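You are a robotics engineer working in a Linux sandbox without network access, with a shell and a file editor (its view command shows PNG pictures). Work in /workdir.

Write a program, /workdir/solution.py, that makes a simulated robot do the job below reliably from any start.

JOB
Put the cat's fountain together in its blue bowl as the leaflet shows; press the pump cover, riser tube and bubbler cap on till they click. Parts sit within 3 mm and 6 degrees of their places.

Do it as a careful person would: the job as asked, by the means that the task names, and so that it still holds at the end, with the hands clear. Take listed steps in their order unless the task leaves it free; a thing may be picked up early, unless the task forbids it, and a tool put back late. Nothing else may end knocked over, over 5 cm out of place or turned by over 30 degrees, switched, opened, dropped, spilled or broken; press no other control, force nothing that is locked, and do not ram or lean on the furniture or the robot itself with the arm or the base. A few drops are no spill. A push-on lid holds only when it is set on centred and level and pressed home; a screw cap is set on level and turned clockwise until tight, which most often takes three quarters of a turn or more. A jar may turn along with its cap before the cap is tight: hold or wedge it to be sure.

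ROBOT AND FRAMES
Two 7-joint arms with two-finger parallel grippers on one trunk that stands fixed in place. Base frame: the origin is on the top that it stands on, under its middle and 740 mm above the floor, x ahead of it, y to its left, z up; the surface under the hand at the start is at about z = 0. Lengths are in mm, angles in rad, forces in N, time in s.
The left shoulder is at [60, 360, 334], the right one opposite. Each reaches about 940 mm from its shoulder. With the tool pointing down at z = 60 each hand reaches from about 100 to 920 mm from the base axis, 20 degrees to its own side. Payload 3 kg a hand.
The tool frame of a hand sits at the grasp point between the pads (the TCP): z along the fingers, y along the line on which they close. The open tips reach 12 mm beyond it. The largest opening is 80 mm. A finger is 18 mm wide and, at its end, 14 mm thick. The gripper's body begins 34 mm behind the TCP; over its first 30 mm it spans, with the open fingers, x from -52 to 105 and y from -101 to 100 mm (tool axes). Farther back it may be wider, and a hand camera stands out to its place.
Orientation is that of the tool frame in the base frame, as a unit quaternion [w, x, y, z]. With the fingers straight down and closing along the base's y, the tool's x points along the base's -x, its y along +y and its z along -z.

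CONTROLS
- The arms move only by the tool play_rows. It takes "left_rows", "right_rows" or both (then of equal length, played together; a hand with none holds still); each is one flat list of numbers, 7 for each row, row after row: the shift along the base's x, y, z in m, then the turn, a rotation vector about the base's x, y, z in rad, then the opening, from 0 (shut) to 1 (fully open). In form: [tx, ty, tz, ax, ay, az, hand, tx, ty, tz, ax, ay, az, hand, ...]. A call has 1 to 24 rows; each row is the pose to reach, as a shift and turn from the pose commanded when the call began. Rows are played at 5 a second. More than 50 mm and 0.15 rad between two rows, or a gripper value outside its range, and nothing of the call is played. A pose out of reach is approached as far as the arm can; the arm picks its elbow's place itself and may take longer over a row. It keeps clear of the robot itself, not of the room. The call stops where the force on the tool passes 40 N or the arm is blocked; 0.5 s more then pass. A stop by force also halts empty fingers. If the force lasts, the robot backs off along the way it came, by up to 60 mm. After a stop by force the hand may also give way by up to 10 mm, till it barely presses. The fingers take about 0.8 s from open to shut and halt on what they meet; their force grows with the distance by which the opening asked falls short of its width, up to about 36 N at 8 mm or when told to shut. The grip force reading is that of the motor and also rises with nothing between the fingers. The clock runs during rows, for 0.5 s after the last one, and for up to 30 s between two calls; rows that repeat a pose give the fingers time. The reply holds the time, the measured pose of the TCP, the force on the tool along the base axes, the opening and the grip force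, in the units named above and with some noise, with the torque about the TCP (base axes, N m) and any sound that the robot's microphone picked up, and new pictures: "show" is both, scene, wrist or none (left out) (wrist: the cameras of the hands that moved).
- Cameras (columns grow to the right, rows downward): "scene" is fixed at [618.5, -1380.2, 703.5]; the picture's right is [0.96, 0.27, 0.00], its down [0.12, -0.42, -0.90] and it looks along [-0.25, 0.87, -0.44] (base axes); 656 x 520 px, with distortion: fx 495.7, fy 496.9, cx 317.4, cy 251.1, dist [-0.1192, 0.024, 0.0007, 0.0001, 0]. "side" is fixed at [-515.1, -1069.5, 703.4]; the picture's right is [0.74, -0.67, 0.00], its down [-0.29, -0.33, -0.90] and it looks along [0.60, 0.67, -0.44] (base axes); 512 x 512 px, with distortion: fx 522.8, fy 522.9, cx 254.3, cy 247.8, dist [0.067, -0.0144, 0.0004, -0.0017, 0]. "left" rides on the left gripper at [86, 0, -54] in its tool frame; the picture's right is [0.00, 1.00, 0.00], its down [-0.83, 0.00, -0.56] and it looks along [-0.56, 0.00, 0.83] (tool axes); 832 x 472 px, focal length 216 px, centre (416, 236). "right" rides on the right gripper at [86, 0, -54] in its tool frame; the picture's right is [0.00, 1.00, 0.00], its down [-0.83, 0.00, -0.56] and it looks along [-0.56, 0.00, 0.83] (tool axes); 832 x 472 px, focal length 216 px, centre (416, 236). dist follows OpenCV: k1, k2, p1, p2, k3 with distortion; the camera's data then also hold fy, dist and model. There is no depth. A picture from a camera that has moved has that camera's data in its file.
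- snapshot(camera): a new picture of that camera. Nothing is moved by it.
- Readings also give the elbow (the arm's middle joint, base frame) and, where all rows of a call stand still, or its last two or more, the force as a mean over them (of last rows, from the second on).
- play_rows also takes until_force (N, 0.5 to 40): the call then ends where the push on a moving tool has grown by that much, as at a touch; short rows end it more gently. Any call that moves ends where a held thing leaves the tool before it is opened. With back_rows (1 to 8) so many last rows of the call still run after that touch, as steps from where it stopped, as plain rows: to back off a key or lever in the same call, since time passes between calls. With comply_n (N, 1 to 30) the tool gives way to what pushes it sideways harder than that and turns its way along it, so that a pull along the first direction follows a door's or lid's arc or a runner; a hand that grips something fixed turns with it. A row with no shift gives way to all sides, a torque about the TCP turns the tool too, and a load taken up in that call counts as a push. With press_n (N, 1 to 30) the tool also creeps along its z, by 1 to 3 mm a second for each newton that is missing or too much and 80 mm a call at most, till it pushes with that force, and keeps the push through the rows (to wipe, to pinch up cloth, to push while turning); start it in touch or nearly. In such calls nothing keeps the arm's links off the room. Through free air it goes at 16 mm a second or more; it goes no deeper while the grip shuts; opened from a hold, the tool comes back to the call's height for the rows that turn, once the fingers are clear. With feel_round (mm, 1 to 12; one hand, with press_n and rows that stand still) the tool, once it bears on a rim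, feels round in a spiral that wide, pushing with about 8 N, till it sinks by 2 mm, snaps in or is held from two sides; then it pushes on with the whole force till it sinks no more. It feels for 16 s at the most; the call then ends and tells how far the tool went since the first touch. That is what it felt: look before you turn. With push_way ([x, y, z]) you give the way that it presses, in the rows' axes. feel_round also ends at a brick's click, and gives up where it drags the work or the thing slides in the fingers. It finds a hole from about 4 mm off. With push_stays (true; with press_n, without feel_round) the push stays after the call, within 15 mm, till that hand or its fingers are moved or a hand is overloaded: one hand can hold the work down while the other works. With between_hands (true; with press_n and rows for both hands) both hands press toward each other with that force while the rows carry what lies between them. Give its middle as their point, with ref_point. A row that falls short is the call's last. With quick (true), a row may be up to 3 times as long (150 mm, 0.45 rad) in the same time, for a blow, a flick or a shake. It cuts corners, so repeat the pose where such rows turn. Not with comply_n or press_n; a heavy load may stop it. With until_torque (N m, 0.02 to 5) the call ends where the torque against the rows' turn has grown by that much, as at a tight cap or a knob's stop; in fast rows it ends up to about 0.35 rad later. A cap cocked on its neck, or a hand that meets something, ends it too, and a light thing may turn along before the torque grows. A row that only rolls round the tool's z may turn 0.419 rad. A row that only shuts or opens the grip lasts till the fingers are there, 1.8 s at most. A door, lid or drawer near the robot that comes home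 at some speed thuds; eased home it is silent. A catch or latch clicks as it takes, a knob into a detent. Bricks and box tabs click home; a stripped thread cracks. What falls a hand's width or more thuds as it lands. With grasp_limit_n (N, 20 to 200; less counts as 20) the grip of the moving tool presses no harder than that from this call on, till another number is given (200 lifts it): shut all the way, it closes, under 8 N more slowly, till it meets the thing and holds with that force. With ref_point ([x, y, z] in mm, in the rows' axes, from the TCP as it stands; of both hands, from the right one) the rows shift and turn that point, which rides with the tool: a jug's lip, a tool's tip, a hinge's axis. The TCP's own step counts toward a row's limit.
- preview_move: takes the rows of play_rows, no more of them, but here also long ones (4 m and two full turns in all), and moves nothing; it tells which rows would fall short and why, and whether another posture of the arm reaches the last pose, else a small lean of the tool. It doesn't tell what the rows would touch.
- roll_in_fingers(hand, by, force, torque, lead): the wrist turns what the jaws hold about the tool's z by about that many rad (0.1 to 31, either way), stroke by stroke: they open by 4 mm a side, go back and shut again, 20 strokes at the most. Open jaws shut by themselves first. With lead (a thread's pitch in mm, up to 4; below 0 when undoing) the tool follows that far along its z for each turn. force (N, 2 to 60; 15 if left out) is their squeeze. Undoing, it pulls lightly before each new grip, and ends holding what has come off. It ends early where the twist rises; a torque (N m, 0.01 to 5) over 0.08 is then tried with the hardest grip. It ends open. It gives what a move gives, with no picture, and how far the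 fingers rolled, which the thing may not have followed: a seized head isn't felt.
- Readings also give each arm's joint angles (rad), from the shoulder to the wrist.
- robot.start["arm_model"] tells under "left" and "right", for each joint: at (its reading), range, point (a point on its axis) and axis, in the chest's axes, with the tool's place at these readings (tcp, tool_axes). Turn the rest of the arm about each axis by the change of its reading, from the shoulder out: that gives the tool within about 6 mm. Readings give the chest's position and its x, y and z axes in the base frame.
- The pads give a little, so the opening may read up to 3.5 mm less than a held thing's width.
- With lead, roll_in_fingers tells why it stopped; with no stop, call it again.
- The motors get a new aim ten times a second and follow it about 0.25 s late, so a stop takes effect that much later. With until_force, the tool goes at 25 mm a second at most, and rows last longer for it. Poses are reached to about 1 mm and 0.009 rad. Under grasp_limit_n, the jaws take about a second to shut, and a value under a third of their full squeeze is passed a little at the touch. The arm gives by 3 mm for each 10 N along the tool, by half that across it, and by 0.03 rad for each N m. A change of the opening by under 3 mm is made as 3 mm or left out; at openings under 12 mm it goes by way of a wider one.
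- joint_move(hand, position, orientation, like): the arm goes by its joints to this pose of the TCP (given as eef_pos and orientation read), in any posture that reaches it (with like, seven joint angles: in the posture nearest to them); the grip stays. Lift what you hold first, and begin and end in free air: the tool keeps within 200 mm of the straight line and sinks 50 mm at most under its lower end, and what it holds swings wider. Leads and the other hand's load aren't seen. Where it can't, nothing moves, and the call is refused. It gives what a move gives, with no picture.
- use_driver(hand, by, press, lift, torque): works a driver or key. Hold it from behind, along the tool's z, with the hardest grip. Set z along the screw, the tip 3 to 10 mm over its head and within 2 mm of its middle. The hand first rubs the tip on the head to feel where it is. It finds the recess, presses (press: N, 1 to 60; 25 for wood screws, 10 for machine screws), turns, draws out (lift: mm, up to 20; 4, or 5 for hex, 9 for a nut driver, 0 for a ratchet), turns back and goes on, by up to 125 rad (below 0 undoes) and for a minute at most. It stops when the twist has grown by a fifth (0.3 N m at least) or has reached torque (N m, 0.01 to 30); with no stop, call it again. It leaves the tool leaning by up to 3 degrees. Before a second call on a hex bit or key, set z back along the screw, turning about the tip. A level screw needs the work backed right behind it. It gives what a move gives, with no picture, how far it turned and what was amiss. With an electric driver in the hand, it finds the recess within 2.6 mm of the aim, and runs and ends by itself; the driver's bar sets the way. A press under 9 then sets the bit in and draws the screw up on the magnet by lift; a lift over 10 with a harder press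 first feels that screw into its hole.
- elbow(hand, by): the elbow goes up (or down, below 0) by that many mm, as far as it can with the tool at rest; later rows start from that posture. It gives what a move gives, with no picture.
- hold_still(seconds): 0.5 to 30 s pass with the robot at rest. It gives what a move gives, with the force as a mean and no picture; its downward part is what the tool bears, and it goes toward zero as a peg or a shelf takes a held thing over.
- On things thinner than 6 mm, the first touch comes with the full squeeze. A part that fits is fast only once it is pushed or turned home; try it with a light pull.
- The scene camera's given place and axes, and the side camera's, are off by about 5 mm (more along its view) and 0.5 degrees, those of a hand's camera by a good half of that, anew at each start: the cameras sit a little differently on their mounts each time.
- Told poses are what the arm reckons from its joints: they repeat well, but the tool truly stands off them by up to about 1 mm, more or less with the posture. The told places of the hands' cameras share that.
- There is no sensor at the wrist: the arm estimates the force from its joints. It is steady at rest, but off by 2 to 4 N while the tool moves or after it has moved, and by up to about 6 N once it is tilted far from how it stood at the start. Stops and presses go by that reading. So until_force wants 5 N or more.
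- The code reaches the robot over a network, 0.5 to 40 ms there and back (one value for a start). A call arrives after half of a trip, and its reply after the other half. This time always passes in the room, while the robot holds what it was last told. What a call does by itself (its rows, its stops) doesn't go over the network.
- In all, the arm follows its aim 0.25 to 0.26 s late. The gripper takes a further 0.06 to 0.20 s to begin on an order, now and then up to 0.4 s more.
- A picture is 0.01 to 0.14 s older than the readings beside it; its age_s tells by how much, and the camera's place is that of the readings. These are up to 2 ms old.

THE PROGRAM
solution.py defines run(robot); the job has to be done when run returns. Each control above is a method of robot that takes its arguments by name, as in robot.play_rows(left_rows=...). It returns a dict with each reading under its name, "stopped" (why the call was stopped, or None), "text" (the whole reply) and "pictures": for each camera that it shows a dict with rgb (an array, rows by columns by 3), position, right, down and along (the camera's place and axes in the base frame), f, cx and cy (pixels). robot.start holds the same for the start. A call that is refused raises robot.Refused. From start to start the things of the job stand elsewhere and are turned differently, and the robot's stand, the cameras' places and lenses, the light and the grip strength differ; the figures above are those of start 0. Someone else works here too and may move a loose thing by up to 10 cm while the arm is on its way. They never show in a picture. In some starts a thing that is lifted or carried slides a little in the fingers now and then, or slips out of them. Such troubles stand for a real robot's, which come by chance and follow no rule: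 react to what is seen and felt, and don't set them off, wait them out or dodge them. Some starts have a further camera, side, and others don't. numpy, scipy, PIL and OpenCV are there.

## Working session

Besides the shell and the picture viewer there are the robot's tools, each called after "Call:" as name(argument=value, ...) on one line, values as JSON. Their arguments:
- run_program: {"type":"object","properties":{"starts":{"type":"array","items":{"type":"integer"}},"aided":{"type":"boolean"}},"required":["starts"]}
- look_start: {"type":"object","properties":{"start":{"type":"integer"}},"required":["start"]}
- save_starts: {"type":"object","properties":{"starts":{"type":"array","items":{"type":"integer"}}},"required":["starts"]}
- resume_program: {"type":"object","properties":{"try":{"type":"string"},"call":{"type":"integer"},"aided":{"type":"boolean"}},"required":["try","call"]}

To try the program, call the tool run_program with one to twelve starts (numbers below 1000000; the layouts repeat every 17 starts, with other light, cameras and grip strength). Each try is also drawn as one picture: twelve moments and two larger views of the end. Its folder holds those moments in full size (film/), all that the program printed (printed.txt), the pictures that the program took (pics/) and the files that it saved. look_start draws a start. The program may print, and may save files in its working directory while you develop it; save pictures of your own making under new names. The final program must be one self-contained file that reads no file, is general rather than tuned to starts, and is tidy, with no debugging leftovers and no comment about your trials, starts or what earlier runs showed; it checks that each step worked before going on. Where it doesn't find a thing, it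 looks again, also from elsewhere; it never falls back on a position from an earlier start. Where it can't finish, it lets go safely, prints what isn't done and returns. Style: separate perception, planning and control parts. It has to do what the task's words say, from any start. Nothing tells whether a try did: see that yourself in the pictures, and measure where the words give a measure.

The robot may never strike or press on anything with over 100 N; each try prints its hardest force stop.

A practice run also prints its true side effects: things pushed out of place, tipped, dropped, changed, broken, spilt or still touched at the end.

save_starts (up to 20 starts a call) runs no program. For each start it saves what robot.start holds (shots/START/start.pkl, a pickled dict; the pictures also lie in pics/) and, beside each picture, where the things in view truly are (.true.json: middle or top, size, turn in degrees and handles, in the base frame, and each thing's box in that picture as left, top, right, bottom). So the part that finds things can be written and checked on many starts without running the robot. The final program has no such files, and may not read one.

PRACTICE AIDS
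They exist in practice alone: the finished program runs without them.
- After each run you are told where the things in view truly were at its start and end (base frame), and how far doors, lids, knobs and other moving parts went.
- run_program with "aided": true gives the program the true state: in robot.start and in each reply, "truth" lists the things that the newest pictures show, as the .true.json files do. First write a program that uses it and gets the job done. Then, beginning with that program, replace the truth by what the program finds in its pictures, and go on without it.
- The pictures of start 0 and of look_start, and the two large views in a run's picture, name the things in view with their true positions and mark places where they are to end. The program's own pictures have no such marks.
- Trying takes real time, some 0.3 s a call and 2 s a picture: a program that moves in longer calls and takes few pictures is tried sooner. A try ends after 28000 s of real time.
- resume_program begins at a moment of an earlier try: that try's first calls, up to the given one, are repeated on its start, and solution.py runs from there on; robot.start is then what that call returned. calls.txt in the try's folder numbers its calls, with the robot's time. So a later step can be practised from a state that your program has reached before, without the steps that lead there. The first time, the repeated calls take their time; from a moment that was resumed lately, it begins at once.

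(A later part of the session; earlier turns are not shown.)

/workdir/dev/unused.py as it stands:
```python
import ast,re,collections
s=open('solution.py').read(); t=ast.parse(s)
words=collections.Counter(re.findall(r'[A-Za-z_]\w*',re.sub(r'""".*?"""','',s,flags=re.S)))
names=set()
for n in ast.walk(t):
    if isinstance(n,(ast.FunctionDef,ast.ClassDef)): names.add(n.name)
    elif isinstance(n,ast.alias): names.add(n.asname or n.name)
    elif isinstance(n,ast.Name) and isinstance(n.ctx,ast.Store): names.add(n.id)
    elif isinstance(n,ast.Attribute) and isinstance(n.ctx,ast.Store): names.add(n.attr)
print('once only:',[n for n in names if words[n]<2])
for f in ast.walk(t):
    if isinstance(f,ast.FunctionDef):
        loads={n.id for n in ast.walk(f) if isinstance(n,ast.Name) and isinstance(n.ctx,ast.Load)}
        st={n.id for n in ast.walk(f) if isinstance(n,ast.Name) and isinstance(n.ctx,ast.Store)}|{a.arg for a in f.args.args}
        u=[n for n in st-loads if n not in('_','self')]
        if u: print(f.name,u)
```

```bash
cd /workdir && cmp solution.py runs/059_start486/solution.py && cmp solution.py old/solution_059.py && echo "solution.py = tested file"; python3 dev/unused.py 2>&1 | tail -5; grep -n -i "start [0-9]\|trial\|earlier run\|debug\|TODO" solution.py | head; head -30 solution.py
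```

```text
solution.py = tested file
once only: []
edges ['eye']
edges ['eye']
"""Assemble the cat fountain in its bowl, in the order of the leaflet.

The right arm does the work and sees with its hand camera.  The file has five parts:
the catalogue of parts, perception, planning, control, and the job that ties them together.
Lengths are in mm, angles in rad and forces in N, in the base frame unless said otherwise.
"""
import re
from collections import Counter
from contextlib import suppress
from dataclasses import dataclass, field, replace
from functools import cached_property
from itertools import islice, product

import cv2
import numpy as np
from scipy.ndimage import gaussian_filter, maximum_filter, minimum_filter
from scipy.optimize import least_squares
from scipy.sparse.csgraph import dijkstra
from scipy.spatial.transform import Rotation

UP = np.array([0.0, 0.0, 1.0])


class Trouble(Exception):
    """A step did not go as it should."""


def turn_about(axis, angle):
    """Rotation matrices about x, y or z (axis 0, 1, 2) for an angle or an array of angles."""
    angle = np.asarray(angle, float)
```

View /workdir/runs/059_start483/film.png

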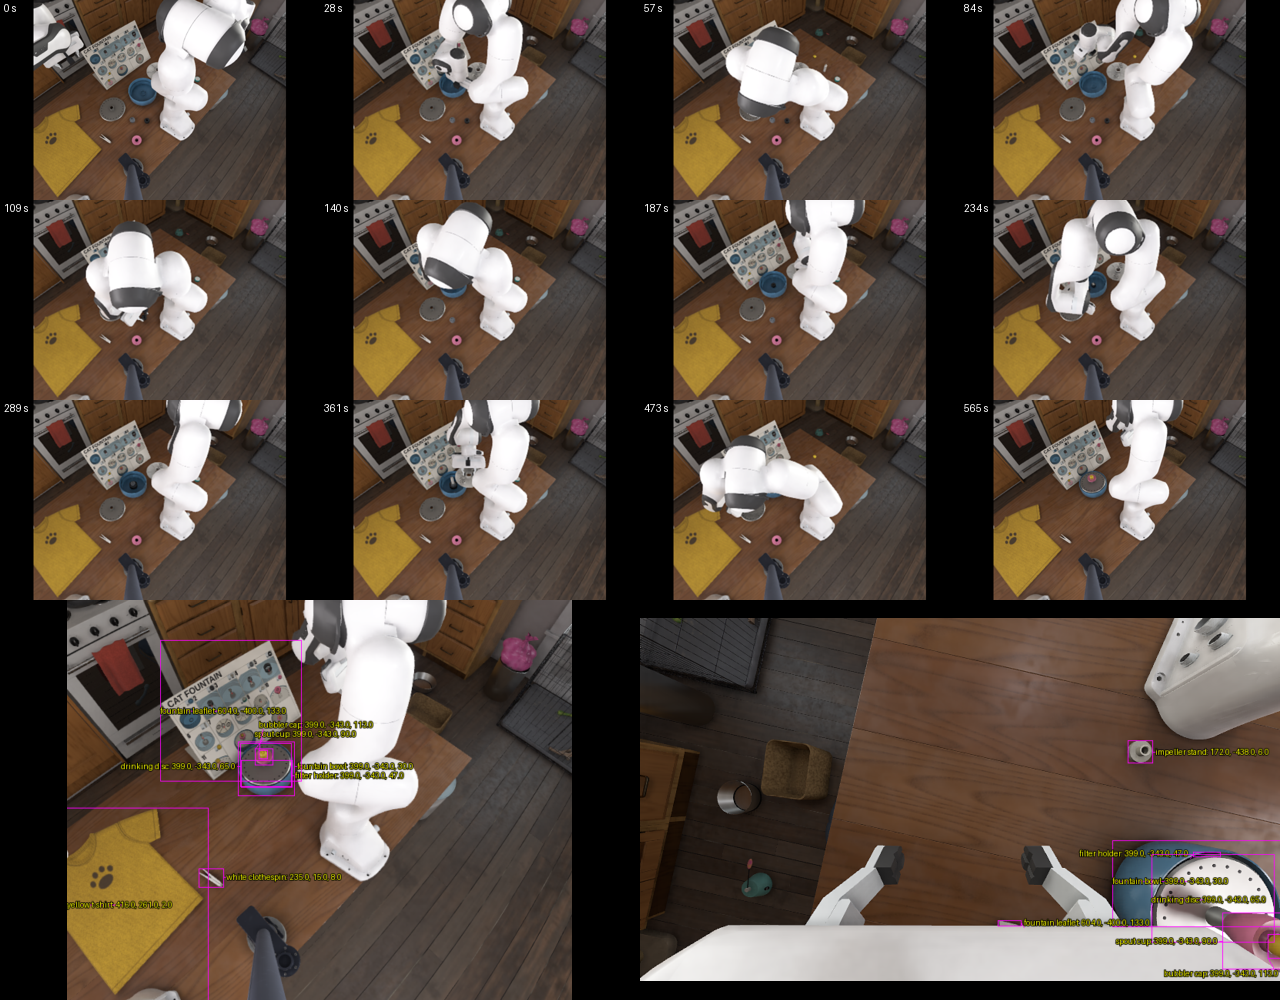

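View /workdir/runs/059_start480/film.png

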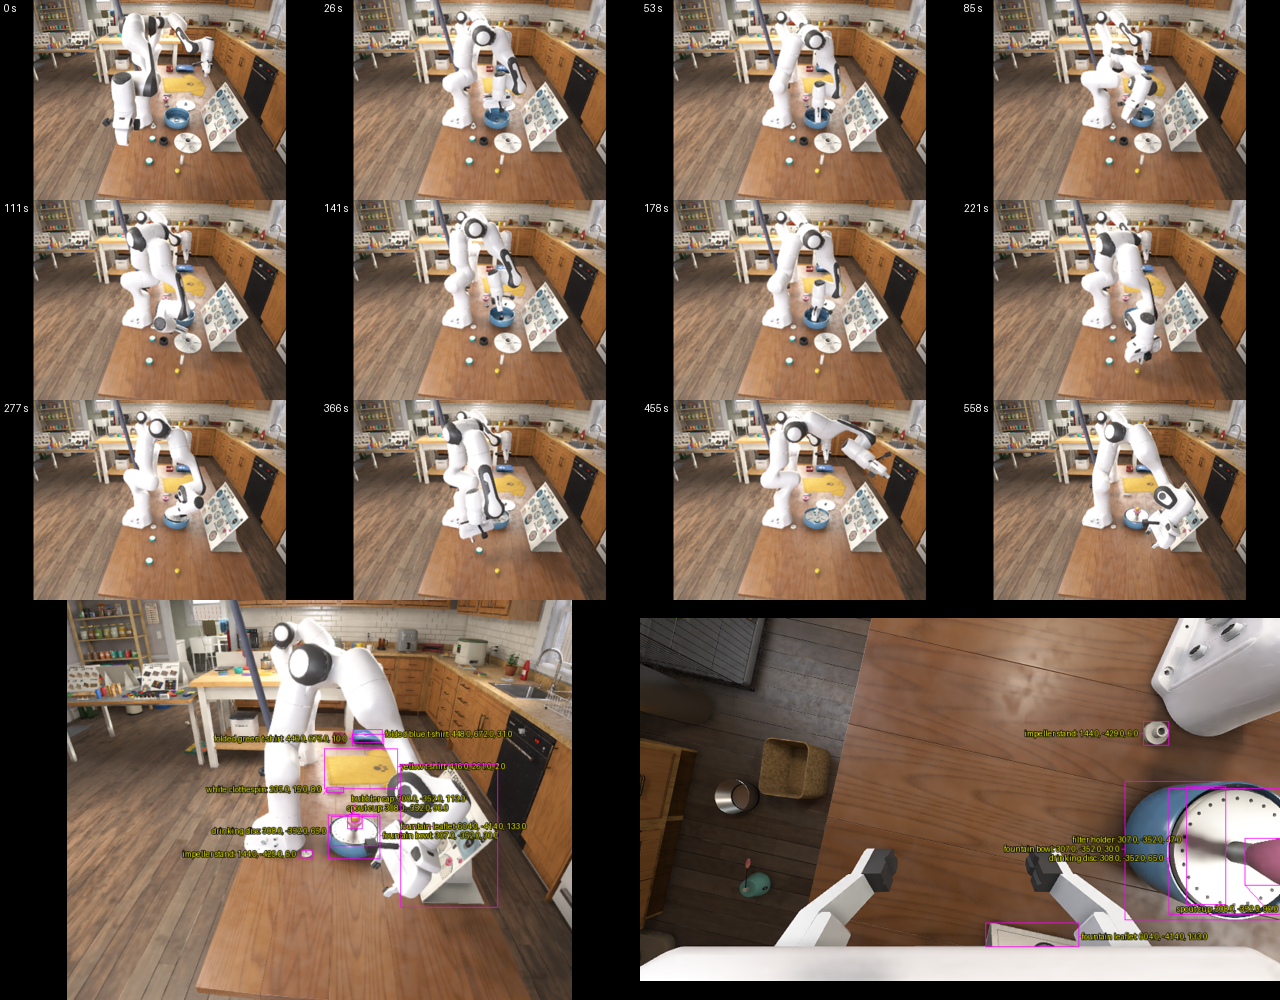

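View /workdir/runs/059_start481/film.png

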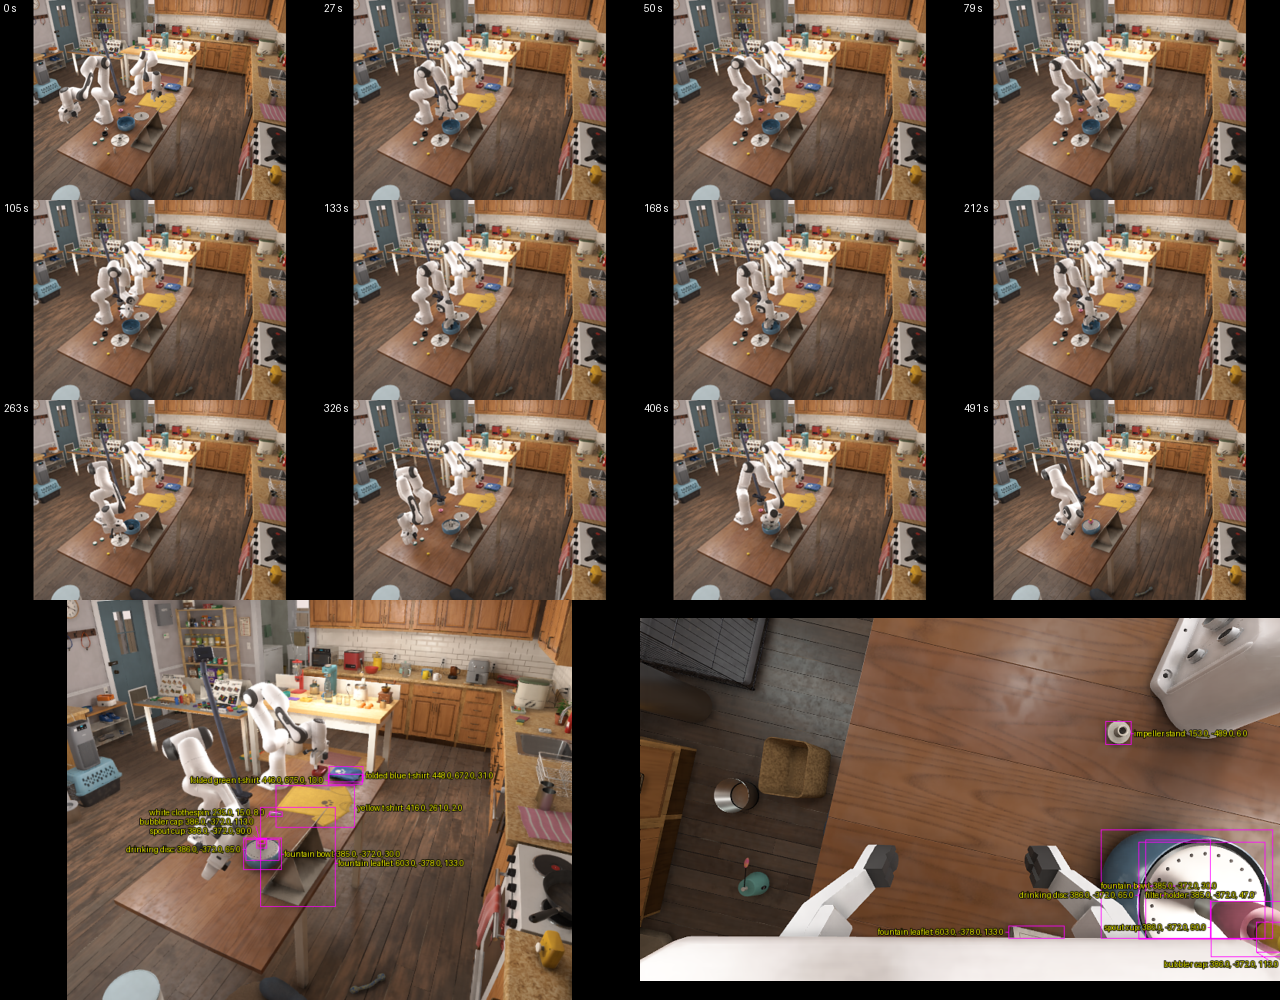

